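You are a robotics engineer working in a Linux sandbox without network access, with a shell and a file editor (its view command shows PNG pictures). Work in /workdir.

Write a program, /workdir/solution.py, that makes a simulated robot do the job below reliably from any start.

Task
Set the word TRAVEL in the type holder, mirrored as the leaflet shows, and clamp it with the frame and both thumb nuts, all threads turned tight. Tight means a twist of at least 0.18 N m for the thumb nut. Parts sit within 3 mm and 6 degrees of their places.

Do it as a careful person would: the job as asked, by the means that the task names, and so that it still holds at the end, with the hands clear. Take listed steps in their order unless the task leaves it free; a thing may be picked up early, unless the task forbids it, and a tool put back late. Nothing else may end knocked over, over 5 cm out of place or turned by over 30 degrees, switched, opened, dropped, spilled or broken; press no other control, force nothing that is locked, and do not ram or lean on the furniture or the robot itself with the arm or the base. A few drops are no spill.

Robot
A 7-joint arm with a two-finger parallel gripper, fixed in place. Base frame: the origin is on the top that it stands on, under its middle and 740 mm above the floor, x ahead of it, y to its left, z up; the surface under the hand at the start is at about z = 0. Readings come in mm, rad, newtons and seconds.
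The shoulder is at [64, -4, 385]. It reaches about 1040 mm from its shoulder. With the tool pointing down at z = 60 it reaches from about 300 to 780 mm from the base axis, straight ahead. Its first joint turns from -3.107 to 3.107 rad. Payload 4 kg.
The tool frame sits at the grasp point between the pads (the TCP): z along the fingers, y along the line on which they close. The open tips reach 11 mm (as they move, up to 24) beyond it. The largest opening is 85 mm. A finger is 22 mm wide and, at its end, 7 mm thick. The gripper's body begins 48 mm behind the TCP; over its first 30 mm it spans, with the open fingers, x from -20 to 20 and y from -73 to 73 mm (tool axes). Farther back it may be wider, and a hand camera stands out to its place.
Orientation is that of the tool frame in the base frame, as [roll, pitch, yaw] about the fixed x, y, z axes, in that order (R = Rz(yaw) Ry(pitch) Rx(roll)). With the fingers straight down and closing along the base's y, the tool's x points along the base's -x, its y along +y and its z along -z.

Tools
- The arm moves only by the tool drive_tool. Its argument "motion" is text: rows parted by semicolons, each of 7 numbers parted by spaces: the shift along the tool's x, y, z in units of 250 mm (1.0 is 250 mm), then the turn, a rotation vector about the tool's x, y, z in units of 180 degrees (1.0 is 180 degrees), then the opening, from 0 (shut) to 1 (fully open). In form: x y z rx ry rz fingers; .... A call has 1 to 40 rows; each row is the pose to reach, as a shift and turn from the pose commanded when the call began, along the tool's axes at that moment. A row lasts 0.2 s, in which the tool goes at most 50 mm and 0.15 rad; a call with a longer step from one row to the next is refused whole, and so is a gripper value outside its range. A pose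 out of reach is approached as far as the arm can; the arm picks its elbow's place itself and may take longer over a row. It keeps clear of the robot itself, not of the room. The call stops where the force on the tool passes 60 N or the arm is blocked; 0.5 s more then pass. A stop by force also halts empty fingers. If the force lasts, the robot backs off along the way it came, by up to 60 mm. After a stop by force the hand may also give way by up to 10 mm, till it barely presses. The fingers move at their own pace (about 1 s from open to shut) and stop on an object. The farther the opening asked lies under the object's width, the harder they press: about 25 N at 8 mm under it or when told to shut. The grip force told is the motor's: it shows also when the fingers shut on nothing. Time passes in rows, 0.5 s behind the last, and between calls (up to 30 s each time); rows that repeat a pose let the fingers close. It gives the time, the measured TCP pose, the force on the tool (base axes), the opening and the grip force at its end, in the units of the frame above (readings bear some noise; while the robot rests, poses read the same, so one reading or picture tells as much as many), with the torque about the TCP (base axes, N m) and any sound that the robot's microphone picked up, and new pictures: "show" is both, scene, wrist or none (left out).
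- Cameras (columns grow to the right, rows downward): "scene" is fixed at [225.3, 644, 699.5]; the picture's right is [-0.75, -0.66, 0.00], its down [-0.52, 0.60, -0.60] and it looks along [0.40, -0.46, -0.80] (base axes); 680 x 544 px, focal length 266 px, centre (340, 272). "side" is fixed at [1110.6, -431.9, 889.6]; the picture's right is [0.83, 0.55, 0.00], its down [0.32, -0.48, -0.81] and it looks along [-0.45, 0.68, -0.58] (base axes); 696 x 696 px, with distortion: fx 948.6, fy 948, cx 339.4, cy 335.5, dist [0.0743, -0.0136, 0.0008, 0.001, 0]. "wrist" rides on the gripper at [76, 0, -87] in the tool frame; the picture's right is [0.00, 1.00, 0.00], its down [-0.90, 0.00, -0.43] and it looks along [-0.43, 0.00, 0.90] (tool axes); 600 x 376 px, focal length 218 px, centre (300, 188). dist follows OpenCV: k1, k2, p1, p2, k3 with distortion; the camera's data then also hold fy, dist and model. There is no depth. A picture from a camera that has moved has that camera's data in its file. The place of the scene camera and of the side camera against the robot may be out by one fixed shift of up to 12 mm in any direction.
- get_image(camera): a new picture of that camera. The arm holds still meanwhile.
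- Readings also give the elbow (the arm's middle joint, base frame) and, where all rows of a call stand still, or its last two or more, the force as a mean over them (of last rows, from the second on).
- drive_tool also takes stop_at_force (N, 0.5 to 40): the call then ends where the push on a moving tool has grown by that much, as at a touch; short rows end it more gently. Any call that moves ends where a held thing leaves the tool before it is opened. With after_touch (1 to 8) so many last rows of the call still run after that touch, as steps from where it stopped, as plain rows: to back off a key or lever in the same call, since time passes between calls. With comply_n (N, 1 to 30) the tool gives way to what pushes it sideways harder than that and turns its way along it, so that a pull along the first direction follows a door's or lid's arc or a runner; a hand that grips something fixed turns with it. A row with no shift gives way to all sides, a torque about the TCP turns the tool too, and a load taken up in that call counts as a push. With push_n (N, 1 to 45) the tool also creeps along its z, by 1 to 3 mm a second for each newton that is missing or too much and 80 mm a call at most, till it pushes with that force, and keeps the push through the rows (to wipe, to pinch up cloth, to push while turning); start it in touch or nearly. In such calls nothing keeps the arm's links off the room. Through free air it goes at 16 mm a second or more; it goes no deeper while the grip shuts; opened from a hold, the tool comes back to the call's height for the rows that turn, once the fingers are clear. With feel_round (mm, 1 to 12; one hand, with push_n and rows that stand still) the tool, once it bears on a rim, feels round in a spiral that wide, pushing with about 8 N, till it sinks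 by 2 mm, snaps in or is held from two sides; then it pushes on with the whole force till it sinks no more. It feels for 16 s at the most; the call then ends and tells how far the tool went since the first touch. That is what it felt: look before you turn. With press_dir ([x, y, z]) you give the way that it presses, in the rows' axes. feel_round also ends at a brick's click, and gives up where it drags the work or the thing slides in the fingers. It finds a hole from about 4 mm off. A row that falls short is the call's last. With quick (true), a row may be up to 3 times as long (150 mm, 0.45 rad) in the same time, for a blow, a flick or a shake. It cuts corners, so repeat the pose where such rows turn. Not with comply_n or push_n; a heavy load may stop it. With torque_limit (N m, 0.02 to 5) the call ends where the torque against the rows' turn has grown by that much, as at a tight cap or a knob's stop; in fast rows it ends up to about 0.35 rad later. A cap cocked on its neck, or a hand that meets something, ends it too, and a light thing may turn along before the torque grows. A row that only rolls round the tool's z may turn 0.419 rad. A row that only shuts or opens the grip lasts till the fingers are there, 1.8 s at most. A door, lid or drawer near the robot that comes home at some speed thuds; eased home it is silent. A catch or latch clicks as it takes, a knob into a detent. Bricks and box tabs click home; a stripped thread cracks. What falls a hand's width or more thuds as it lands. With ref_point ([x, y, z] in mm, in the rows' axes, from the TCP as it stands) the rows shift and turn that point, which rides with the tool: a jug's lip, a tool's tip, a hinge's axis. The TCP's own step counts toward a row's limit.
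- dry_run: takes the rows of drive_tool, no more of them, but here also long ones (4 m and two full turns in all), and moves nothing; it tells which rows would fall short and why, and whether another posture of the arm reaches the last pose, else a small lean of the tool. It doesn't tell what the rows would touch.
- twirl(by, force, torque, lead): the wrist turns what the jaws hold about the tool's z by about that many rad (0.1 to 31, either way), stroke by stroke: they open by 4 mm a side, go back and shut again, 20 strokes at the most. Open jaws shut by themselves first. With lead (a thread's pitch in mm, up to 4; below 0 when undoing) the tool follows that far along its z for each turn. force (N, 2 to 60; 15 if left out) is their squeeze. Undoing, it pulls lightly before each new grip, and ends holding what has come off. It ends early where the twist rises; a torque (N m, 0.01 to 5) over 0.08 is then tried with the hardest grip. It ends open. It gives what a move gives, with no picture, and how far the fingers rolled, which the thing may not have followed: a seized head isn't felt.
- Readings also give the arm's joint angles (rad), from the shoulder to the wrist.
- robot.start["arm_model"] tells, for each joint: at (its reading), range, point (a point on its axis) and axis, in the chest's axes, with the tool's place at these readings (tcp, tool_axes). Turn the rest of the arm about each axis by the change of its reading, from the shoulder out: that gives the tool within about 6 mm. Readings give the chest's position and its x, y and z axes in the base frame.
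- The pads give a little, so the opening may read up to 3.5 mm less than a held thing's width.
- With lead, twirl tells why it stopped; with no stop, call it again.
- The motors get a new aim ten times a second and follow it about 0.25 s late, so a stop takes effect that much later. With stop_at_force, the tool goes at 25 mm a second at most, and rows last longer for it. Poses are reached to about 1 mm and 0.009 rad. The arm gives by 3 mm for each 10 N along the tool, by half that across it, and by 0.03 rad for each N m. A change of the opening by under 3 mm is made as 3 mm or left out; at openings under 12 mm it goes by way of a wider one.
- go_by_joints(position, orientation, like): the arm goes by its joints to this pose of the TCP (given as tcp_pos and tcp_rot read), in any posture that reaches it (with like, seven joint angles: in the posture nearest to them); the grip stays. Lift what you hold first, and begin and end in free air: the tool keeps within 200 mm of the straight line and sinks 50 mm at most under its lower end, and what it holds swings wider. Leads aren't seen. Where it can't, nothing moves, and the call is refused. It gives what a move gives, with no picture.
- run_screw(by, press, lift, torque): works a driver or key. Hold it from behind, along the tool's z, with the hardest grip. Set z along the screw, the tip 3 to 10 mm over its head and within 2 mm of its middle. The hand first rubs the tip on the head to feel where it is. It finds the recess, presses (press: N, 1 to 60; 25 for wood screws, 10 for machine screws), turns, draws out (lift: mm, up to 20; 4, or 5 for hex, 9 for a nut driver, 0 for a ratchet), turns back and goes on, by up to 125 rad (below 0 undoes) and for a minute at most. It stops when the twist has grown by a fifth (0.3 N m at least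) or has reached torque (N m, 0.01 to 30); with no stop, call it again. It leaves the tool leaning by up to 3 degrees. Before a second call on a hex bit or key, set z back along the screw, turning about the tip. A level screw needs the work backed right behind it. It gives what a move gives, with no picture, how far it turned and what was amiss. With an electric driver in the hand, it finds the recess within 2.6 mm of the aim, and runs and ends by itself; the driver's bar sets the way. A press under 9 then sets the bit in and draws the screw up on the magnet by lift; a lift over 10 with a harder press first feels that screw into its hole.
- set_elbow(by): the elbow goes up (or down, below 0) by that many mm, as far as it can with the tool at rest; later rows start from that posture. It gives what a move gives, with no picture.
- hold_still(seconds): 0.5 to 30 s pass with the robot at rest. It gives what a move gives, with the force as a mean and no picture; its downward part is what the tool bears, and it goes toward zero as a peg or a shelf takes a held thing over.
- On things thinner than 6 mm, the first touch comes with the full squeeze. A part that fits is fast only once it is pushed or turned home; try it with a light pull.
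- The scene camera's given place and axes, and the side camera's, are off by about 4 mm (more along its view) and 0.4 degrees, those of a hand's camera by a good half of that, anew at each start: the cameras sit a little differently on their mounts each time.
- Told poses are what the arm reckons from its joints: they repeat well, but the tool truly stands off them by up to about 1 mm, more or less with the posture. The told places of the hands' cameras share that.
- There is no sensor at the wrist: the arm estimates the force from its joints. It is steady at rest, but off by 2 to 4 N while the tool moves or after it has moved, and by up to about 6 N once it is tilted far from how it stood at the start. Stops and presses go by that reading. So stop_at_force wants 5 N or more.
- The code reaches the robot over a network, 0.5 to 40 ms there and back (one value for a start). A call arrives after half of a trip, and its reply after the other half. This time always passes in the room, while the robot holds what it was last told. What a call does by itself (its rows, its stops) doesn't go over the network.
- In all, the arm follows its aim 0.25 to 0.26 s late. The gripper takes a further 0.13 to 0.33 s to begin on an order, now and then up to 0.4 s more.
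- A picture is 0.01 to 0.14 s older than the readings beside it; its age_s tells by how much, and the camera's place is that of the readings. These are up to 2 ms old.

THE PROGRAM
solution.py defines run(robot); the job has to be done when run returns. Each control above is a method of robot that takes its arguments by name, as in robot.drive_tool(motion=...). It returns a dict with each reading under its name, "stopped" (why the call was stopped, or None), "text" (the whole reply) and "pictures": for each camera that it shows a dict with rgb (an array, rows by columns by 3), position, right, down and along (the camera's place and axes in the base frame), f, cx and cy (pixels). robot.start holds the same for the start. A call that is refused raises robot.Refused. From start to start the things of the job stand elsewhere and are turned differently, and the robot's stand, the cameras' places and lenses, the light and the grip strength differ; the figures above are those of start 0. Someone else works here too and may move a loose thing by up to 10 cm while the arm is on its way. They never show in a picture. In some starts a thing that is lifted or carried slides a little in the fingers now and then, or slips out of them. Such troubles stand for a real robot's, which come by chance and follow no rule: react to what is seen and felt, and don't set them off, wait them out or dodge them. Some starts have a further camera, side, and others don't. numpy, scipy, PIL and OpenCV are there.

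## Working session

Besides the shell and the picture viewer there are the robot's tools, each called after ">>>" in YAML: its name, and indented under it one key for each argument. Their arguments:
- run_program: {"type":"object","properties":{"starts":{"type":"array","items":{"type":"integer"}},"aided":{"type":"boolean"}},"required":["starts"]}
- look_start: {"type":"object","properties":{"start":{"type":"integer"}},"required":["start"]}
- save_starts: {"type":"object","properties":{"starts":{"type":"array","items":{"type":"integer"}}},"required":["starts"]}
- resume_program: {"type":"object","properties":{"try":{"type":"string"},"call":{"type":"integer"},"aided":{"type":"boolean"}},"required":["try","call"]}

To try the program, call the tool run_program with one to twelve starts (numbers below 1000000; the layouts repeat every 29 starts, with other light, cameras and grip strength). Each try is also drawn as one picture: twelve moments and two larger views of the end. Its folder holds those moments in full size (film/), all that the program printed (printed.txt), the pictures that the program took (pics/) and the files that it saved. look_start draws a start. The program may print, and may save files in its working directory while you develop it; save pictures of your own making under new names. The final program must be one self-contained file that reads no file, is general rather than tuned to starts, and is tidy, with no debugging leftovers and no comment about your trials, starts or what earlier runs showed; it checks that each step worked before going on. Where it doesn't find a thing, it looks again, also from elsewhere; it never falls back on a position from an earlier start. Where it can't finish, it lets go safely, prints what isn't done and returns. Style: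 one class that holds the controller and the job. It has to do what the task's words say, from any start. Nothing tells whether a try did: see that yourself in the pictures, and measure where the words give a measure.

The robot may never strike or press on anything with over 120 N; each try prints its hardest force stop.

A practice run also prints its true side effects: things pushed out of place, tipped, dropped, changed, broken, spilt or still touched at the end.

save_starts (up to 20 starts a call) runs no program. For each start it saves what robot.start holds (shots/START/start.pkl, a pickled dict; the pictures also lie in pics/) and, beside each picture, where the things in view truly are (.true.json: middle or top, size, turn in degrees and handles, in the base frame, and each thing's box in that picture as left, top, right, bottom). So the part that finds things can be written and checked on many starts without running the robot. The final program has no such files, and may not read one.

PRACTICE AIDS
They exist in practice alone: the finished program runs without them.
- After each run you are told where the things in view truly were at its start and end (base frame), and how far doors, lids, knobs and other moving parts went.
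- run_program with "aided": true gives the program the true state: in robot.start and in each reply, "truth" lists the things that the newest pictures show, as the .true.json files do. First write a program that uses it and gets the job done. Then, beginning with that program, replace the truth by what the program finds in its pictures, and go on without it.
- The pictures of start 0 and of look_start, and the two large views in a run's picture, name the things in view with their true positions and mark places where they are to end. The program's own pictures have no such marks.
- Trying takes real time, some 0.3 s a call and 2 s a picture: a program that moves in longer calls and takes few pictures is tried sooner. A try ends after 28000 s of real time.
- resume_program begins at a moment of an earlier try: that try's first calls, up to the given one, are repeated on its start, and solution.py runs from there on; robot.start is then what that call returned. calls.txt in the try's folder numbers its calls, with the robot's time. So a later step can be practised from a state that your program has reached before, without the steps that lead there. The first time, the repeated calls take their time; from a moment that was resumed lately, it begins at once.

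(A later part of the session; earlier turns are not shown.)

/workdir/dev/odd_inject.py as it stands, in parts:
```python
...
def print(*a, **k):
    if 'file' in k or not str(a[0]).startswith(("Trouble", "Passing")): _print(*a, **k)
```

```bash
cd /workdir && grep -n "#" solution.py | cut -c1-170; python -c "print([(s,s%29) for s in range(238,266)])"
```

```text
19:# ---------------------------------------------------------------- geometry
130:# ---------------------------------------------------------------- pictures
278:# ---------------------------------------------------------------- the holder
321:# ---------------------------------------------------------------- the loose parts
326:# Centre lines of the mirrored letters as seen from above, as x + iy. F and K are the spare sorts.
354:# A nut is a knurled disc with a collar on its underside.
453:    # A sort's bright shoulder can pass for the bar of a half-turned T, so the outline decides between close fits.
484:        telling = np.clip(0.5 - 1.6 * dark[~near].mean(), 0, 0.4)  # beside the frame or the holder, dark tells nothing
569:# ---------------------------------------------------------------- the leaflet
571:# Its own axes start at the middle of its front edge: X along that edge, Y toward its back.
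622:# ---------------------------------------------------------------- the arm and the hand
624:# A stance is the hand's x, y, z, yaw and lean. With yaw the camera's side of the hand points that way;
625:# with lean the hand is turned about the line on which it closes, so that the camera rises.
629:# The joints' limits with some room to spare. The first joint stops short of the pole on the robot's plate.
860:# ---------------------------------------------------------------- the job
864:ALL_CLEAR = 60.0  # a height above everything on the table but the leaflet
866:# In the holder's axes. What stands beyond the work area isn't looked at, so a fence keeps the hand off it.
891:    # ------------------------------------------------------------ moving
1028:    # ------------------------------------------------------------ taking pictures
1092:    # ------------------------------------------------------------ finding the holder
1148:    # ------------------------------------------------------------ finding the parts
1298:    # ------------------------------------------------------------ checking the work
1339:            # An upright sort in the slot may make no spot of its own.
1364:    # ------------------------------------------------------------ picking up and setting down
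1391:            # A part in the slot may be widest right at the rim, so the finger tips go down onto it.
1502:            view.rgb = view.rgb - view.rgb[..., 2:]  # leaves the brass bright, but not the white holder behind it
1525:    # ------------------------------------------------------------ the steps
1555:                # The last gap is barely wider than the sort: find it from the top of the slot's end wall.
1634:        # On a seated nut the fingers may slip before the torque is reached; the strokes then stay short.
1642:            # Three spells outrun the thread: a free spell before that shows a mere catch, after that slipping fingers.
1724:            # The row can't be judged while the frame may lie askew on it.
[(238, 6), (239, 7), (240, 8), (241, 9), (242, 10), (243, 11), (244, 12), (245, 13), (246, 14), (247, 15), (248, 16), (249, 17), (250, 18), (251, 19), (252, 20), (253, 21), (254, 22), (255, 23), (256, 24), (257, 25), (258, 26), (259, 27), (260, 28), (261, 0), (262, 1), (263, 2), (264, 3), (265, 4)]
```

>>> run_program:
  starts: [238,239,240,241,242,243,244,245,246,247,248,249]

```text
start 238: the program ran to its end; ended at 1667 s after 647 calls; force stops 0; side effects: none; picture: runs/041_start238/film.png
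truly, at the start (base frame, mm): letter t sort middle [398.0, -204.0, 12.0], turned -40.0 degrees; letter r sort middle [352.0, -115.0, 12.0], turned -66.0 degrees; letter a sort middle [652.0, -151.0, 12.0], turned -21.0 degrees; letter v sort middle [535.0, 39.0, 12.0], turned 54.0 degrees; letter e sort middle [674.0, -214.0, 12.0], turned -36.0 degrees; letter l sort middle [318.0, -45.0, 12.0], turned -61.0 degrees; clamp frame middle [759.0, -53.0, 13.0], turned 25.0 degrees; thumb nut middle [736.0, 207.0, 7.0], turned 84.0 degrees; thumb nut middle [826.0, 173.0, 7.0], turned -58.0 degrees; leaflet middle [450.0, 174.0, 133.0], turned 50.0 degrees; letter f sort middle [503.0, -136.0, 18.0], turned 45.0 degrees; type board middle [506.0, -173.0, 5.0], turned 45.0 degrees; letter k sort middle [582.0, -216.0, 18.0], turned 45.0 degrees
truly, at the end (base frame, mm): letter t sort middle [669.0, 25.0, 42.0], turned 45.0 degrees; letter r sort middle [658.0, 14.0, 42.0], turned 45.0 degrees; letter a sort middle [646.0, 3.0, 42.0], turned 45.0 degrees; letter v sort middle [635.0, -8.0, 42.0], turned 45.0 degrees; letter e sort middle [624.0, -20.0, 42.0], turned 45.0 degrees; letter l sort middle [612.0, -31.0, 42.0], turned 44.0 degrees; clamp frame middle [640.0, -3.0, 37.0], turned 45.0 degrees; thumb nut middle [707.0, 64.0, 36.0], turned -155.0 degrees; thumb nut middle [573.0, -71.0, 36.0], turned 39.0 degrees; leaflet middle [450.0, 174.0, 133.0], turned 50.0 degrees; letter f sort middle [503.0, -136.0, 18.0], turned 45.0 degrees; type board middle [506.0, -173.0, 5.0], turned 45.0 degrees; letter k sort middle [582.0, -216.0, 18.0], turned 45.0 degrees
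Trouble with the step 'set the V': the V has left the fingers.
Trouble with the step 'set the V': the sort has left the fingers.
Trouble with the step 'set the L': the L has left the fingers.
Trouble with the step 'start the first nut': the nut has left the fingers.
The word is set and clamped.

start 239: the program ran to its end; ended at 1097 s after 358 calls; force stops 0; side effects: none; picture: runs/041_start239/film.png
truly, at the start (base frame, mm): letter t sort middle [316.0, 379.0, 12.0], turned -19.0 degrees; letter r sort middle [523.0, 82.0, 12.0], turned 136.0 degrees; letter a sort middle [573.0, 174.0, 18.0], turned -16.0 degrees; letter v sort middle [488.0, 159.0, 18.0], turned -89.0 degrees; letter e sort middle [382.0, 265.0, 12.0], turned -39.0 degrees; letter l sort middle [598.0, 68.0, 12.0], turned 43.0 degrees; clamp frame middle [627.0, 231.0, 13.0], turned 89.0 degrees; thumb nut middle [582.0, 401.0, 7.0], turned 116.0 degrees; thumb nut middle [537.0, 630.0, 7.0], turned 29.0 degrees; knobbed cover middle [335.0, -15.0, 9.0], turned -90.0 degrees; type board middle [480.0, 185.0, 5.0], turned 90.0 degrees; letter k sort middle [564.0, 209.0, 18.0], turned 90.0 degrees; long divider middle [275.0, -105.0, 19.0], turned 0.0 degrees; letter f sort middle [452.0, 209.0, 18.0], turned 90.0 degrees; cross divider middle [275.0, -145.0, 19.0], turned 0.0 degrees; cross divider middle [275.0, -185.0, 19.0], turned 0.0 degrees
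truly, at the end (base frame, mm): letter t sort middle [455.0, 441.0, 42.0], turned 90.0 degrees; letter r sort middle [455.0, 425.0, 42.0], turned 90.0 degrees; letter a sort middle [455.0, 409.0, 42.0], turned 90.0 degrees; letter v sort middle [455.0, 393.0, 42.0], turned 90.0 degrees; letter e sort middle [455.0, 377.0, 42.0], turned 90.0 degrees; letter l sort middle [455.0, 360.0, 42.0], turned 90.0 degrees; clamp frame middle [456.0, 400.0, 37.0], turned 90.0 degrees; thumb nut middle [455.0, 495.0, 36.0], turned -116.0 degrees; thumb nut middle [455.0, 305.0, 36.0], turned 65.0 degrees; leaflet middle [180.0, 395.0, 133.0], turned 94.0 degrees; letter f sort middle [452.0, 209.0, 18.0], turned 90.0 degrees; type board middle [480.0, 185.0, 5.0], turned 90.0 degrees; letter k sort middle [564.0, 209.0, 18.0], turned 91.0 degrees
The word is set and clamped.

start 240: the program ran to its end; ended at 1259 s after 462 calls; force stops 0; side effects: none; picture: runs/041_start240/film.png
truly, at the start (base frame, mm): letter t sort middle [744.0, -83.0, 12.0], turned -72.0 degrees; letter r sort middle [494.0, -250.0, 12.0], turned 163.0 degrees; letter a sort middle [522.0, -80.0, 18.0], turned 124.0 degrees; letter v sort middle [430.0, -130.0, 12.0], turned -57.0 degrees; letter e sort middle [568.0, 17.0, 12.0], turned 27.0 degrees; letter l sort middle [434.0, -232.0, 12.0], turned 55.0 degrees; clamp frame middle [875.0, 56.0, 13.0], turned -145.0 degrees; thumb nut middle [803.0, 158.0, 7.0], turned -151.0 degrees; thumb nut middle [666.0, 142.0, 7.0], turned -159.0 degrees; leaflet middle [470.0, 162.0, 133.0], turned 40.0 degrees; letter f sort middle [548.0, -102.0, 18.0], turned 47.0 degrees; type board middle [552.0, -139.0, 5.0], turned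 47.0 degrees; cufflink pad middle [184.0, -64.0, 13.0], turned -135.0 degrees; stud box middle [240.0, -120.0, 10.0], turned -135.0 degrees; knobbed cover middle [297.0, -177.0, 9.0], turned -135.0 degrees; letter k sort middle [630.0, -179.0, 18.0], turned 47.0 degrees
truly, at the end (base frame, mm): letter t sort middle [704.0, 61.0, 42.0], turned 45.0 degrees; letter r sort middle [693.0, 49.0, 42.0], turned 45.0 degrees; letter a sort middle [682.0, 38.0, 42.0], turned 45.0 degrees; letter v sort middle [670.0, 27.0, 42.0], turned 45.0 degrees; letter e sort middle [659.0, 15.0, 42.0], turned 45.0 degrees; letter l sort middle [647.0, 3.0, 42.0], turned 46.0 degrees; clamp frame middle [676.0, 32.0, 37.0], turned -135.0 degrees; thumb nut middle [742.0, 99.0, 36.0], turned -56.0 degrees; thumb nut middle [608.0, -35.0, 36.0], turned -46.0 degrees; leaflet middle [470.0, 162.0, 133.0], turned 40.0 degrees; letter f sort middle [548.0, -102.0, 18.0], turned 47.0 degrees; type board middle [552.0, -139.0, 5.0], turned 47.0 degrees; letter k sort middle [630.0, -179.0, 18.0], turned 47.0 degrees
Trouble with the step 'set the T': the fingers didn't get hold of the T.
Trouble with the step 'set the A': the A has left the fingers.
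Trouble with the step 'set the V': the V has left the fingers.
The word is set and clamped.

start 241: the program ran to its end; ended at 1523 s after 397 calls; force stops 0; side effects: none; picture: runs/041_start241/film.png
truly, at the start (base frame, mm): letter t sort middle [365.0, 304.0, 12.0], turned -88.0 degrees; letter r sort middle [548.0, 323.0, 12.0], turned -97.0 degrees; letter a sort middle [513.0, 399.0, 12.0], turned -9.0 degrees; letter v sort middle [609.0, 343.0, 12.0], turned -123.0 degrees; letter e sort middle [600.0, 29.0, 12.0], turned -173.0 degrees; letter l sort middle [436.0, 88.0, 12.0], turned 101.0 degrees; clamp frame middle [369.0, 555.0, 13.0], turned 86.0 degrees; thumb nut middle [529.0, 558.0, 7.0], turned 70.0 degrees; thumb nut middle [565.0, 426.0, 7.0], turned 66.0 degrees; leaflet middle [177.0, 379.0, 133.0], turned 94.0 degrees; letter f sort middle [452.0, 209.0, 18.0], turned 90.0 degrees
truly, at the end (base frame, mm): letter t sort middle [455.0, 441.0, 42.0], turned 90.0 degrees; letter r sort middle [455.0, 425.0, 42.0], turned 90.0 degrees; letter a sort middle [455.0, 409.0, 42.0], turned 90.0 degrees; letter v sort middle [455.0, 393.0, 42.0], turned 90.0 degrees; letter e sort middle [455.0, 377.0, 42.0], turned 90.0 degrees; letter l sort middle [455.0, 360.0, 42.0], turned 90.0 degrees; clamp frame middle [455.0, 400.0, 37.0], turned 90.0 degrees; thumb nut middle [455.0, 305.0, 36.0], turned 175.0 degrees; thumb nut middle [455.0, 495.0, 36.0], turned 97.0 degrees; letter f sort middle [452.0, 209.0, 18.0], turned 90.0 degrees; leaflet middle [177.0, 379.0, 133.0], turned 94.0 degrees; type board middle [480.0, 185.0, 5.0], turned 90.0 degrees; letter k sort middle [564.0, 209.0, 18.0], turned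 90.0 degrees
The word is set and clamped.

start 242: the program ran to its end; ended at 1574 s after 683 calls; force stops 0; side effects: none; picture: runs/041_start242/film.png
truly, at the start (base frame, mm): letter t sort middle [630.0, 173.0, 12.0], turned 127.0 degrees; letter r sort middle [358.0, 364.0, 12.0], turned -69.0 degrees; letter a sort middle [513.0, 183.0, 18.0], turned 67.0 degrees; letter v sort middle [571.0, 269.0, 12.0], turned 39.0 degrees; letter e sort middle [474.0, 262.0, 12.0], turned 99.0 degrees; letter l sort middle [475.0, 29.0, 12.0], turned -59.0 degrees; clamp frame middle [588.0, 512.0, 13.0], turned -74.0 degrees; thumb nut middle [386.0, 548.0, 7.0], turned -59.0 degrees; thumb nut middle [473.0, 589.0, 7.0], turned 29.0 degrees; leaflet middle [203.0, 386.0, 133.0], turned 96.0 degrees; letter f sort middle [445.0, 192.0, 18.0], turned 86.0 degrees
truly, at the end (base frame, mm): letter t sort middle [455.0, 441.0, 42.0], turned 90.0 degrees; letter r sort middle [455.0, 425.0, 42.0], turned 90.0 degrees; letter a sort middle [455.0, 409.0, 42.0], turned 90.0 degrees; letter v sort middle [455.0, 393.0, 42.0], turned 90.0 degrees; letter e sort middle [455.0, 377.0, 42.0], turned 90.0 degrees; letter l sort middle [455.0, 361.0, 42.0], turned 90.0 degrees; clamp frame middle [456.0, 401.0, 37.0], turned -90.0 degrees; thumb nut middle [455.0, 305.0, 36.0], turned 43.0 degrees; thumb nut middle [455.0, 495.0, 36.0], turned 152.0 degrees; letter k sort middle [556.0, 184.0, 18.0], turned 86.0 degrees; letter f sort middle [445.0, 192.0, 18.0], turned 86.0 degrees; type board middle [471.0, 166.0, 5.0], turned 86.0 degrees; leaflet middle [203.0, 386.0, 133.0], turned 96.0 degrees
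Trouble with the step 'set the T': the T has left the fingers.
Trouble with the step 'set the V': the V has left the fingers.
Trouble with the step 'set the L': the L has left the fingers.
The word is set and clamped.

start 243: the program ran to its end; ended at 1151 s after 435 calls; force stops 0; side effects: none; picture: runs/041_start243/film.png
truly, at the start (base frame, mm): letter t sort middle [464.0, 148.0, 12.0], turned 30.0 degrees; letter r sort middle [636.0, 194.0, 12.0], turned -149.0 degrees; letter a sort middle [409.0, 187.0, 12.0], turned 160.0 degrees; letter v sort middle [386.0, 386.0, 12.0], turned 143.0 degrees; letter e sort middle [366.0, 449.0, 12.0], turned -149.0 degrees; letter l sort middle [607.0, 452.0, 12.0], turned -98.0 degrees; clamp frame middle [598.0, 682.0, 13.0], turned -100.0 degrees; thumb nut middle [420.0, 710.0, 7.0], turned -11.0 degrees; thumb nut middle [381.0, 653.0, 7.0], turned 86.0 degrees; leaflet middle [199.0, 418.0, 133.0], turned 98.0 degrees; letter f sort middle [452.0, 309.0, 18.0], turned 90.0 degrees; type board middle [480.0, 285.0, 5.0], turned 90.0 degrees; letter k sort middle [564.0, 309.0, 18.0], turned 90.0 degrees; knobbed cover middle [335.0, 85.0, 9.0], turned -90.0 degrees; stud box middle [255.0, 85.0, 10.0], turned -90.0 degrees; cufflink pad middle [175.0, 85.0, 13.0], turned -90.0 degrees
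truly, at the end (base frame, mm): letter t sort middle [455.0, 541.0, 42.0], turned 90.0 degrees; letter r sort middle [455.0, 525.0, 42.0], turned 90.0 degrees; letter a sort middle [455.0, 509.0, 42.0], turned 90.0 degrees; letter v sort middle [455.0, 493.0, 42.0], turned 90.0 degrees; letter e sort middle [455.0, 477.0, 42.0], turned 90.0 degrees; letter l sort middle [455.0, 460.0, 42.0], turned 90.0 degrees; clamp frame middle [455.0, 500.0, 37.0], turned -90.0 degrees; thumb nut middle [455.0, 405.0, 36.0], turned 76.0 degrees; thumb nut middle [455.0, 595.0, 36.0], turned -148.0 degrees; leaflet middle [199.0, 418.0, 133.0], turned 98.0 degrees; letter f sort middle [452.0, 309.0, 18.0], turned 90.0 degrees; type board middle [480.0, 285.0, 5.0], turned 90.0 degrees; letter k sort middle [564.0, 309.0, 18.0], turned 90.0 degrees; knobbed cover middle [335.0, 85.0, 9.0], turned -90.0 degrees; stud box middle [255.0, 85.0, 10.0], turned -90.0 degrees; cufflink pad middle [175.0, 85.0, 13.0], turned -90.0 degrees
Trouble with the step 'set the T': the T has left the fingers.
The word is set and clamped.

start 244: the simulator could not run this start; take another

start 245: the program ran to its end; ended at 1480 s after 581 calls; force stops 0; side effects: none; picture: runs/041_start245/film.png
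truly, at the start (base frame, mm): letter t sort middle [490.0, 281.0, 18.0], turned 37.0 degrees; letter r sort middle [537.0, 109.0, 12.0], turned 120.0 degrees; letter a sort middle [559.0, 159.0, 12.0], turned -29.0 degrees; letter v sort middle [600.0, 428.0, 12.0], turned 40.0 degrees; letter e sort middle [375.0, 387.0, 12.0], turned -47.0 degrees; letter l sort middle [399.0, 254.0, 18.0], turned -118.0 degrees; clamp frame middle [535.0, 475.0, 13.0], turned 87.0 degrees; thumb nut middle [583.0, 693.0, 7.0], turned -78.0 degrees; thumb nut middle [377.0, 708.0, 7.0], turned 145.0 degrees; letter k sort middle [564.0, 309.0, 18.0], turned 90.0 degrees; letter f sort middle [452.0, 309.0, 18.0], turned 90.0 degrees; type board middle [480.0, 285.0, 5.0], turned 90.0 degrees; knobbed cover middle [335.0, 85.0, 9.0], turned -90.0 degrees; leaflet middle [185.0, 424.0, 133.0], turned 80.0 degrees
truly, at the end (base frame, mm): letter t sort middle [455.0, 541.0, 42.0], turned 90.0 degrees; letter r sort middle [455.0, 525.0, 42.0], turned 90.0 degrees; letter a sort middle [455.0, 509.0, 42.0], turned 90.0 degrees; letter v sort middle [455.0, 493.0, 42.0], turned 90.0 degrees; letter e sort middle [455.0, 477.0, 42.0], turned 90.0 degrees; letter l sort middle [455.0, 460.0, 42.0], turned 90.0 degrees; clamp frame middle [455.0, 500.0, 37.0], turned 90.0 degrees; thumb nut middle [455.0, 405.0, 36.0], turned 69.0 degrees; thumb nut middle [455.0, 595.0, 36.0], turned -91.0 degrees; leaflet middle [185.0, 424.0, 133.0], turned 80.0 degrees; letter f sort middle [454.0, 309.0, 18.0], turned 88.0 degrees; type board middle [480.0, 285.0, 5.0], turned 90.0 degrees; letter k sort middle [564.0, 309.0, 18.0], turned 90.0 degrees; knobbed cover middle [335.0, 85.0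, 9.0], turned -90.0 degrees; stud box middle [255.0, 85.0, 10.0], turned -90.0 degrees; cufflink pad middle [175.0, 85.0, 13.0], turned -90.0 degrees
Trouble with the step 'set the E': the E has left the fingers.
Trouble with the step 'set the L': the L has left the fingers.
The word is set and clamped.

start 246: the program ran to its end; ended at 1231 s after 418 calls; force stops 0; side effects: none; picture: runs/041_start246/film.png
truly, at the start (base frame, mm): letter t sort middle [366.0, -238.0, 12.0], turned 140.0 degrees; letter r sort middle [448.0, -55.0, 12.0], turned 0.0 degrees; letter a sort middle [585.0, -199.0, 12.0], turned 102.0 degrees; letter v sort middle [477.0, -330.0, 10.0], turned 135.0 degrees; letter e sort middle [552.0, -162.0, 12.0], turned -125.0 degrees; letter l sort middle [627.0, -114.0, 12.0], turned 59.0 degrees; clamp frame middle [689.0, -170.0, 13.0], turned 44.0 degrees; thumb nut middle [804.0, -2.0, 7.0], turned 58.0 degrees; thumb nut middle [769.0, 40.0, 7.0], turned -163.0 degrees; knobbed cover middle [226.0, -247.0, 9.0], turned -135.0 degrees; long divider middle [120.0, -269.0, 19.0], turned -45.0 degrees; cross divider middle [92.0, -297.0, 19.0], turned -45.0 degrees; cross divider middle [64.0, -325.0, 19.0], turned -45.0 degrees; stud box middle [170.0, -191.0, 10.0], turned -135.0 degrees; divider rest middle [78.0, -311.0, 7.0], turned -135.0 degrees; type board middle [470.0, -209.0, 5.0], turned 45.0 degrees
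truly, at the end (base frame, mm): letter t sort middle [633.0, -10.0, 42.0], turned 45.0 degrees; letter r sort middle [622.0, -21.0, 42.0], turned 45.0 degrees; letter a sort middle [611.0, -33.0, 42.0], turned 45.0 degrees; letter v sort middle [600.0, -44.0, 42.0], turned 45.0 degrees; letter e sort middle [588.0, -55.0, 42.0], turned 45.0 degrees; letter l sort middle [577.0, -67.0, 42.0], turned 45.0 degrees; clamp frame middle [605.0, -39.0, 37.0], turned 45.0 degrees; thumb nut middle [537.0, -106.0, 36.0], turned 168.0 degrees; thumb nut middle [672.0, 28.0, 36.0], turned -41.0 degrees; letter f sort middle [467.0, -172.0, 18.0], turned 45.0 degrees; type board middle [470.0, -209.0, 5.0], turned 45.0 degrees; leaflet middle [408.0, 156.0, 133.0], turned 38.0 degrees; letter k sort middle [547.0, -251.0, 18.0], turned 45.0 degrees; knobbed cover middle [226.0, -247.0, 9.0], turned -135.0 degrees; stud box middle [170.0, -191.0, 10.0], turned -135.0 degrees
The word is set and clamped.

start 247: the program ran to its end; ended at 1092 s after 338 calls; force stops 0; side effects: none; picture: runs/041_start247/film.png
truly, at the start (base frame, mm): letter t sort middle [459.0, -49.0, 12.0], turned 26.0 degrees; letter r sort middle [350.0, -254.0, 18.0], turned 171.0 degrees; letter a sort middle [643.0, -254.0, 12.0], turned 84.0 degrees; letter v sort middle [256.0, -215.0, 12.0], turned -43.0 degrees; letter e sort middle [415.0, -123.0, 12.0], turned -140.0 degrees; letter l sort middle [359.0, -211.0, 18.0], turned 41.0 degrees; clamp frame middle [653.0, -128.0, 13.0], turned 48.0 degrees; thumb nut middle [611.0, 77.0, 7.0], turned -107.0 degrees; thumb nut middle [780.0, -35.0, 7.0], turned -109.0 degrees; leaflet middle [377.0, 89.0, 133.0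], turned 39.0 degrees
truly, at the end (base frame, mm): letter t sort middle [598.0, -45.0, 42.0], turned 45.0 degrees; letter r sort middle [587.0, -57.0, 42.0], turned 45.0 degrees; letter a sort middle [575.0, -68.0, 42.0], turned 45.0 degrees; letter v sort middle [564.0, -79.0, 42.0], turned 45.0 degrees; letter e sort middle [553.0, -90.0, 42.0], turned 45.0 degrees; letter l sort middle [541.0, -103.0, 42.0], turned 45.0 degrees; clamp frame middle [570.0, -74.0, 37.0], turned 45.0 degrees; thumb nut middle [636.0, -7.0, 36.0], turned 12.0 degrees; thumb nut middle [502.0, -141.0, 36.0], turned -4.0 degrees; leaflet middle [377.0, 89.0, 133.0], turned 39.0 degrees; letter f sort middle [409.0, -240.0, 18.0], turned 56.0 degrees; letter k sort middle [502.0, -303.0, 18.0], turned 56.0 degrees; type board middle [419.0, -275.0, 5.0], turned 56.0 degrees
The word is set and clamped.

start 248: the program ran to its end; ended at 1015 s after 352 calls; force stops 0; side effects: none; picture: runs/041_start248/film.png
truly, at the start (base frame, mm): letter t sort middle [300.0, -326.0, 12.0], turned -122.0 degrees; letter r sort middle [615.0, -307.0, 12.0], turned -97.0 degrees; letter a sort middle [438.0, -93.0, 12.0], turned 77.0 degrees; letter v sort middle [363.0, -430.0, 12.0], turned 18.0 degrees; letter e sort middle [383.0, -281.0, 18.0], turned -37.0 degrees; letter l sort middle [321.0, -377.0, 12.0], turned 79.0 degrees; clamp frame middle [578.0, -223.0, 13.0], turned -113.0 degrees; thumb nut middle [678.0, -6.0, 7.0], turned 63.0 degrees; thumb nut middle [500.0, -12.0, 7.0], turned 75.0 degrees; leaflet middle [340.0, 57.0, 133.0], turned 46.0 degrees; letter f sort middle [397.0, -243.0, 18.0], turned 45.0 degrees; letter k sort middle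 [476.0, -322.0, 18.0], turned 45.0 degrees; type board middle [400.0, -279.0, 5.0], turned 45.0 degrees
truly, at the end (base frame, mm): letter t sort middle [563.0, -81.0, 42.0], turned 45.0 degrees; letter r sort middle [551.0, -92.0, 42.0], turned 45.0 degrees; letter a sort middle [540.0, -104.0, 42.0], turned 45.0 degrees; letter v sort middle [529.0, -115.0, 42.0], turned 45.0 degrees; letter e sort middle [517.0, -126.0, 42.0], turned 45.0 degrees; letter l sort middle [506.0, -138.0, 42.0], turned 45.0 degrees; clamp frame middle [535.0, -109.0, 37.0], turned 45.0 degrees; thumb nut middle [467.0, -177.0, 36.0], turned 157.0 degrees; thumb nut middle [601.0, -42.0, 36.0], turned -161.0 degrees; leaflet middle [340.0, 57.0, 133.0], turned 46.0 degrees; letter f sort middle [397.0, -243.0, 18.0], turned 45.0 degrees; type board middle [400.0, -279.0, 5.0], turned 45.0 degrees; letter k sort middle [476.0, -322.0, 18.0], turned 45.0 degrees
The word is set and clamped.

start 249: the program ran to its end; ended at 1693 s after 545 calls; force stops 0; side effects: none; picture: runs/041_start249/film.png
truly, at the start (base frame, mm): letter t sort middle [664.0, -237.0, 12.0], turned 7.0 degrees; letter r sort middle [368.0, -177.0, 8.0], turned -163.0 degrees; letter a sort middle [503.0, 39.0, 12.0], turned -19.0 degrees; letter v sort middle [592.0, -162.0, 12.0], turned -129.0 degrees; letter e sort middle [501.0, -52.0, 12.0], turned -112.0 degrees; letter l sort middle [543.0, -337.0, 8.0], turned 125.0 degrees; clamp frame middle [751.0, -78.0, 13.0], turned 44.0 degrees; thumb nut middle [854.0, 169.0, 7.0], turned -25.0 degrees; thumb nut middle [850.0, 67.0, 7.0], turned 159.0 degrees; letter k sort middle [554.0, -237.0, 18.0], turned 40.0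 degrees; type board middle [482.0, -187.0, 5.0], turned 40.0 degrees; letter f sort middle [482.0, -151.0, 18.0], turned 40.0 degrees; knobbed cover middle [262.0, -212.0, 9.0], turned -135.0 degrees
truly, at the end (base frame, mm): letter t sort middle [669.0, 25.0, 42.0], turned 45.0 degrees; letter r sort middle [657.0, 14.0, 42.0], turned 45.0 degrees; letter a sort middle [646.0, 3.0, 42.0], turned 45.0 degrees; letter v sort middle [635.0, -9.0, 42.0], turned 45.0 degrees; letter e sort middle [624.0, -20.0, 42.0], turned 45.0 degrees; letter l sort middle [612.0, -32.0, 42.0], turned 44.0 degrees; clamp frame middle [640.0, -3.0, 37.0], turned 45.0 degrees; thumb nut middle [573.0, -71.0, 36.0], turned 74.0 degrees; thumb nut middle [707.0, 64.0, 36.0], turned -82.0 degrees; leaflet middle [394.0, 128.0, 133.0], turned 49.0 degrees; letter f sort middle [482.0, -151.0, 18.0], turned 40.0 degrees; type board middle [482.0, -187.0, 5.0], turned 40.0 degrees; letter k sort middle [554.0, -237.0, 18.0], turned 40.0 degrees
The word is set and clamped.
```

```bash
cd /workdir; ls runs/041_start249 runs/041_start249/film | head -40; grep -i twirl runs/041_start249/calls.txt | cut -c1-260 | tail -4; python - <<'E'
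import numpy as np
# true end middles (T R A V E L, frame, two nuts), worst yaw error of a sort, and the holder's yaw
R={238:([(669,25),(658,14),(646,3),(635,-8),(624,-20),(612,-31)],(640,-3),[(707,64),(573,-71)],45),
239:([(455,441),(455,425),(455,409),(455,393),(455,377),(455,360)],(456,400),[(455,495),(455,305)],90),
240:([(704,61),(693,49),(682,38),(670,27),(659,15),(647,3)],(676,32),[(742,99),(608,-35)],45),
241:([(455,441),(455,425),(455,409),(455,393),(455,377),(455,360)],(455,400),[(455,305),(455,495)],90),
242:([(455,441),(455,425),(455,409),(455,393),(455,377),(455,361)],(456,401),[(455,305),(455,495)],90),
243:([(455,541),(455,525),(455,509),(455,493),(455,477),(455,460)],(455,500),[(455,405),(455,595)],90),
245:([(455,541),(455,525),(455,509),(455,493),(455,477),(455,460)],(455,500),[(455,405),(455,595)],90),
246:([(633,-10),(622,-21),(611,-33),(600,-44),(588,-55),(577,-67)],(605,-39),[(537,-106),(672,28)],45),
247:([(598,-45),(587,-57),(575,-68),(564,-79),(553,-90),(541,-103)],(570,-74),[(636,-7),(502,-141)],45),
248:([(563,-81),(551,-92),(540,-104),(529,-115),(517,-126),(506,-138)],(535,-109),[(467,-177),(601,-42)],45),
249:([(669,25),(657,14),(646,3),(635,-9),(624,-20),(612,-32)],(640,-3),[(573,-71),(707,64)],45)}
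for s,(S,F,N,y) in R.items():
    c=np.mean(N,0); u=np.array([np.cos(np.radians(y)),np.sin(np.radians(y))])
    e=[np.linalg.norm(np.array(p)-(c+u*16*(2.5-i))) for i,p in enumerate(S)]
    print(s,'worst sort %.1f mm, frame %.1f mm, nuts %.1f apart'%(max(e),np.linalg.norm(F-c),np.linalg.norm(np.subtract(*N))))
E
cat runs/041_start*/printed.txt | sed 's/.*: //' | sed 's/the [A-Za-z]* has left/X has left/' | sort | uniq -c; grep -l "has left" runs/041_start*/printed.txt | wc -l; cat dev/p[0-9]*.py | cmp - solution.py && echo "solution.py = final build"
```

```text
runs/041_start249:
calls.txt
film
film.png
pics
printed.txt
solution.py

runs/041_start249/film:
00_0s.png
01_47s.png
02_102s.png
03_150s.png
04_224s.png
05_318s.png
06_492s.png
07_684s.png
08_888s.png
09_1138s.png
10_1487s.png
11_1693s.png
519 1487.4 s twirl
526 1570.2 s twirl
533 1663.8 s twirl
538 1684.7 s twirl
238 worst sort 1.3 mm, frame 0.5 mm, nuts 190.2 apart
239 worst sort 1.0 mm, frame 1.0 mm, nuts 190.0 apart
240 worst sort 1.4 mm, frame 1.0 mm, nuts 189.5 apart
241 worst sort 1.0 mm, frame 0.0 mm, nuts 190.0 apart
242 worst sort 1.0 mm, frame 1.4 mm, nuts 190.0 apart
243 worst sort 1.0 mm, frame 0.0 mm, nuts 190.0 apart
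245 worst sort 1.0 mm, frame 0.0 mm, nuts 190.0 apart
246 worst sort 1.3 mm, frame 0.5 mm, nuts 190.2 apart
247 worst sort 1.4 mm, frame 1.0 mm, nuts 189.5 apart
248 worst sort 0.7 mm, frame 1.1 mm, nuts 190.2 apart
249 worst sort 1.1 mm, frame 0.5 mm, nuts 190.2 apart
     11 The word is set and clamped.
     12 X has left the fingers.
      1 the fingers didn't get hold of the T.
5
solution.py = final build
```

View /workdir/runs/041_start249/film.png

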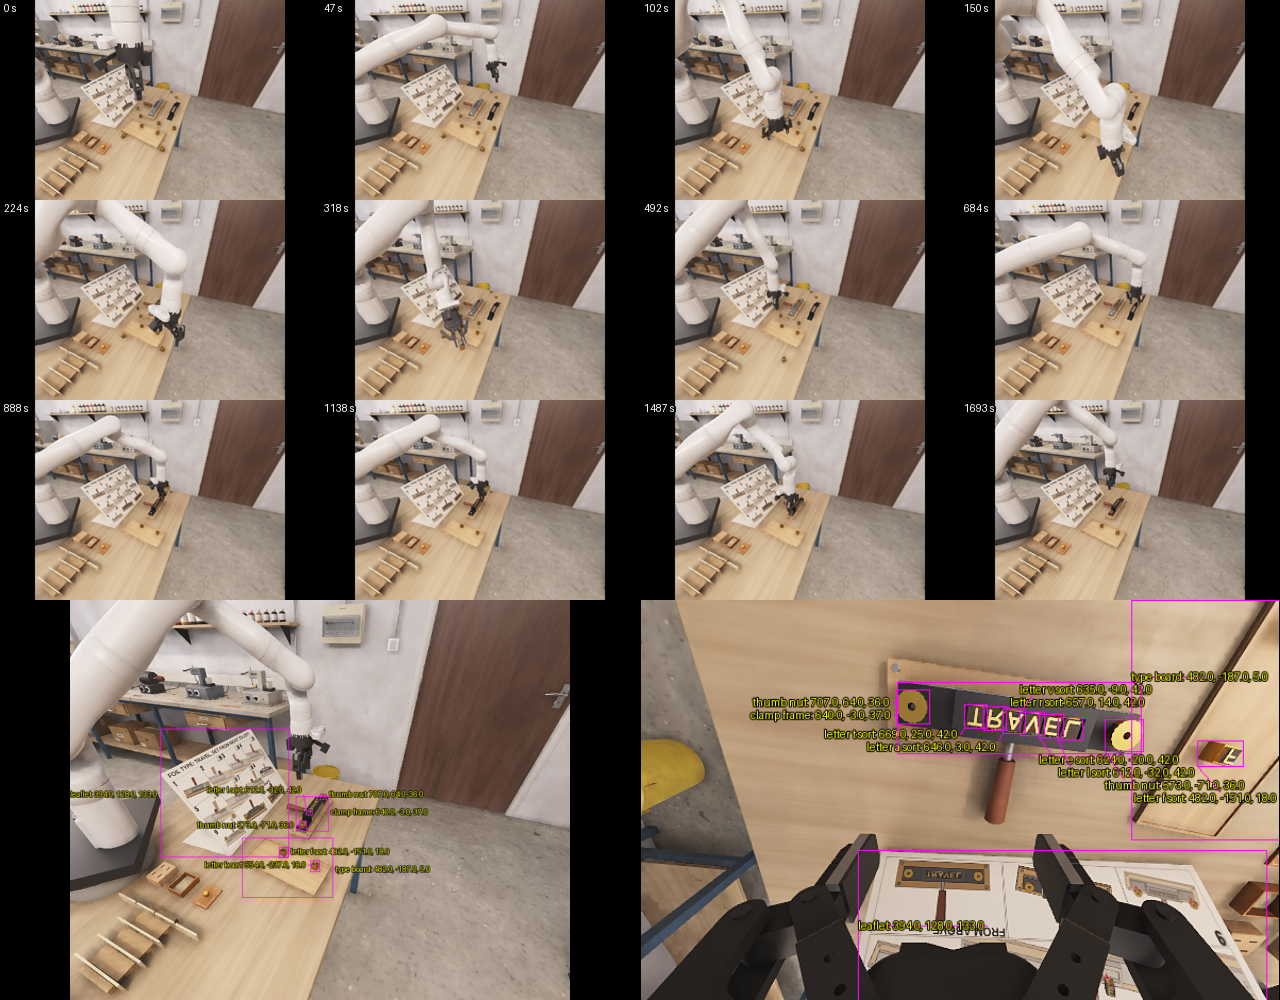

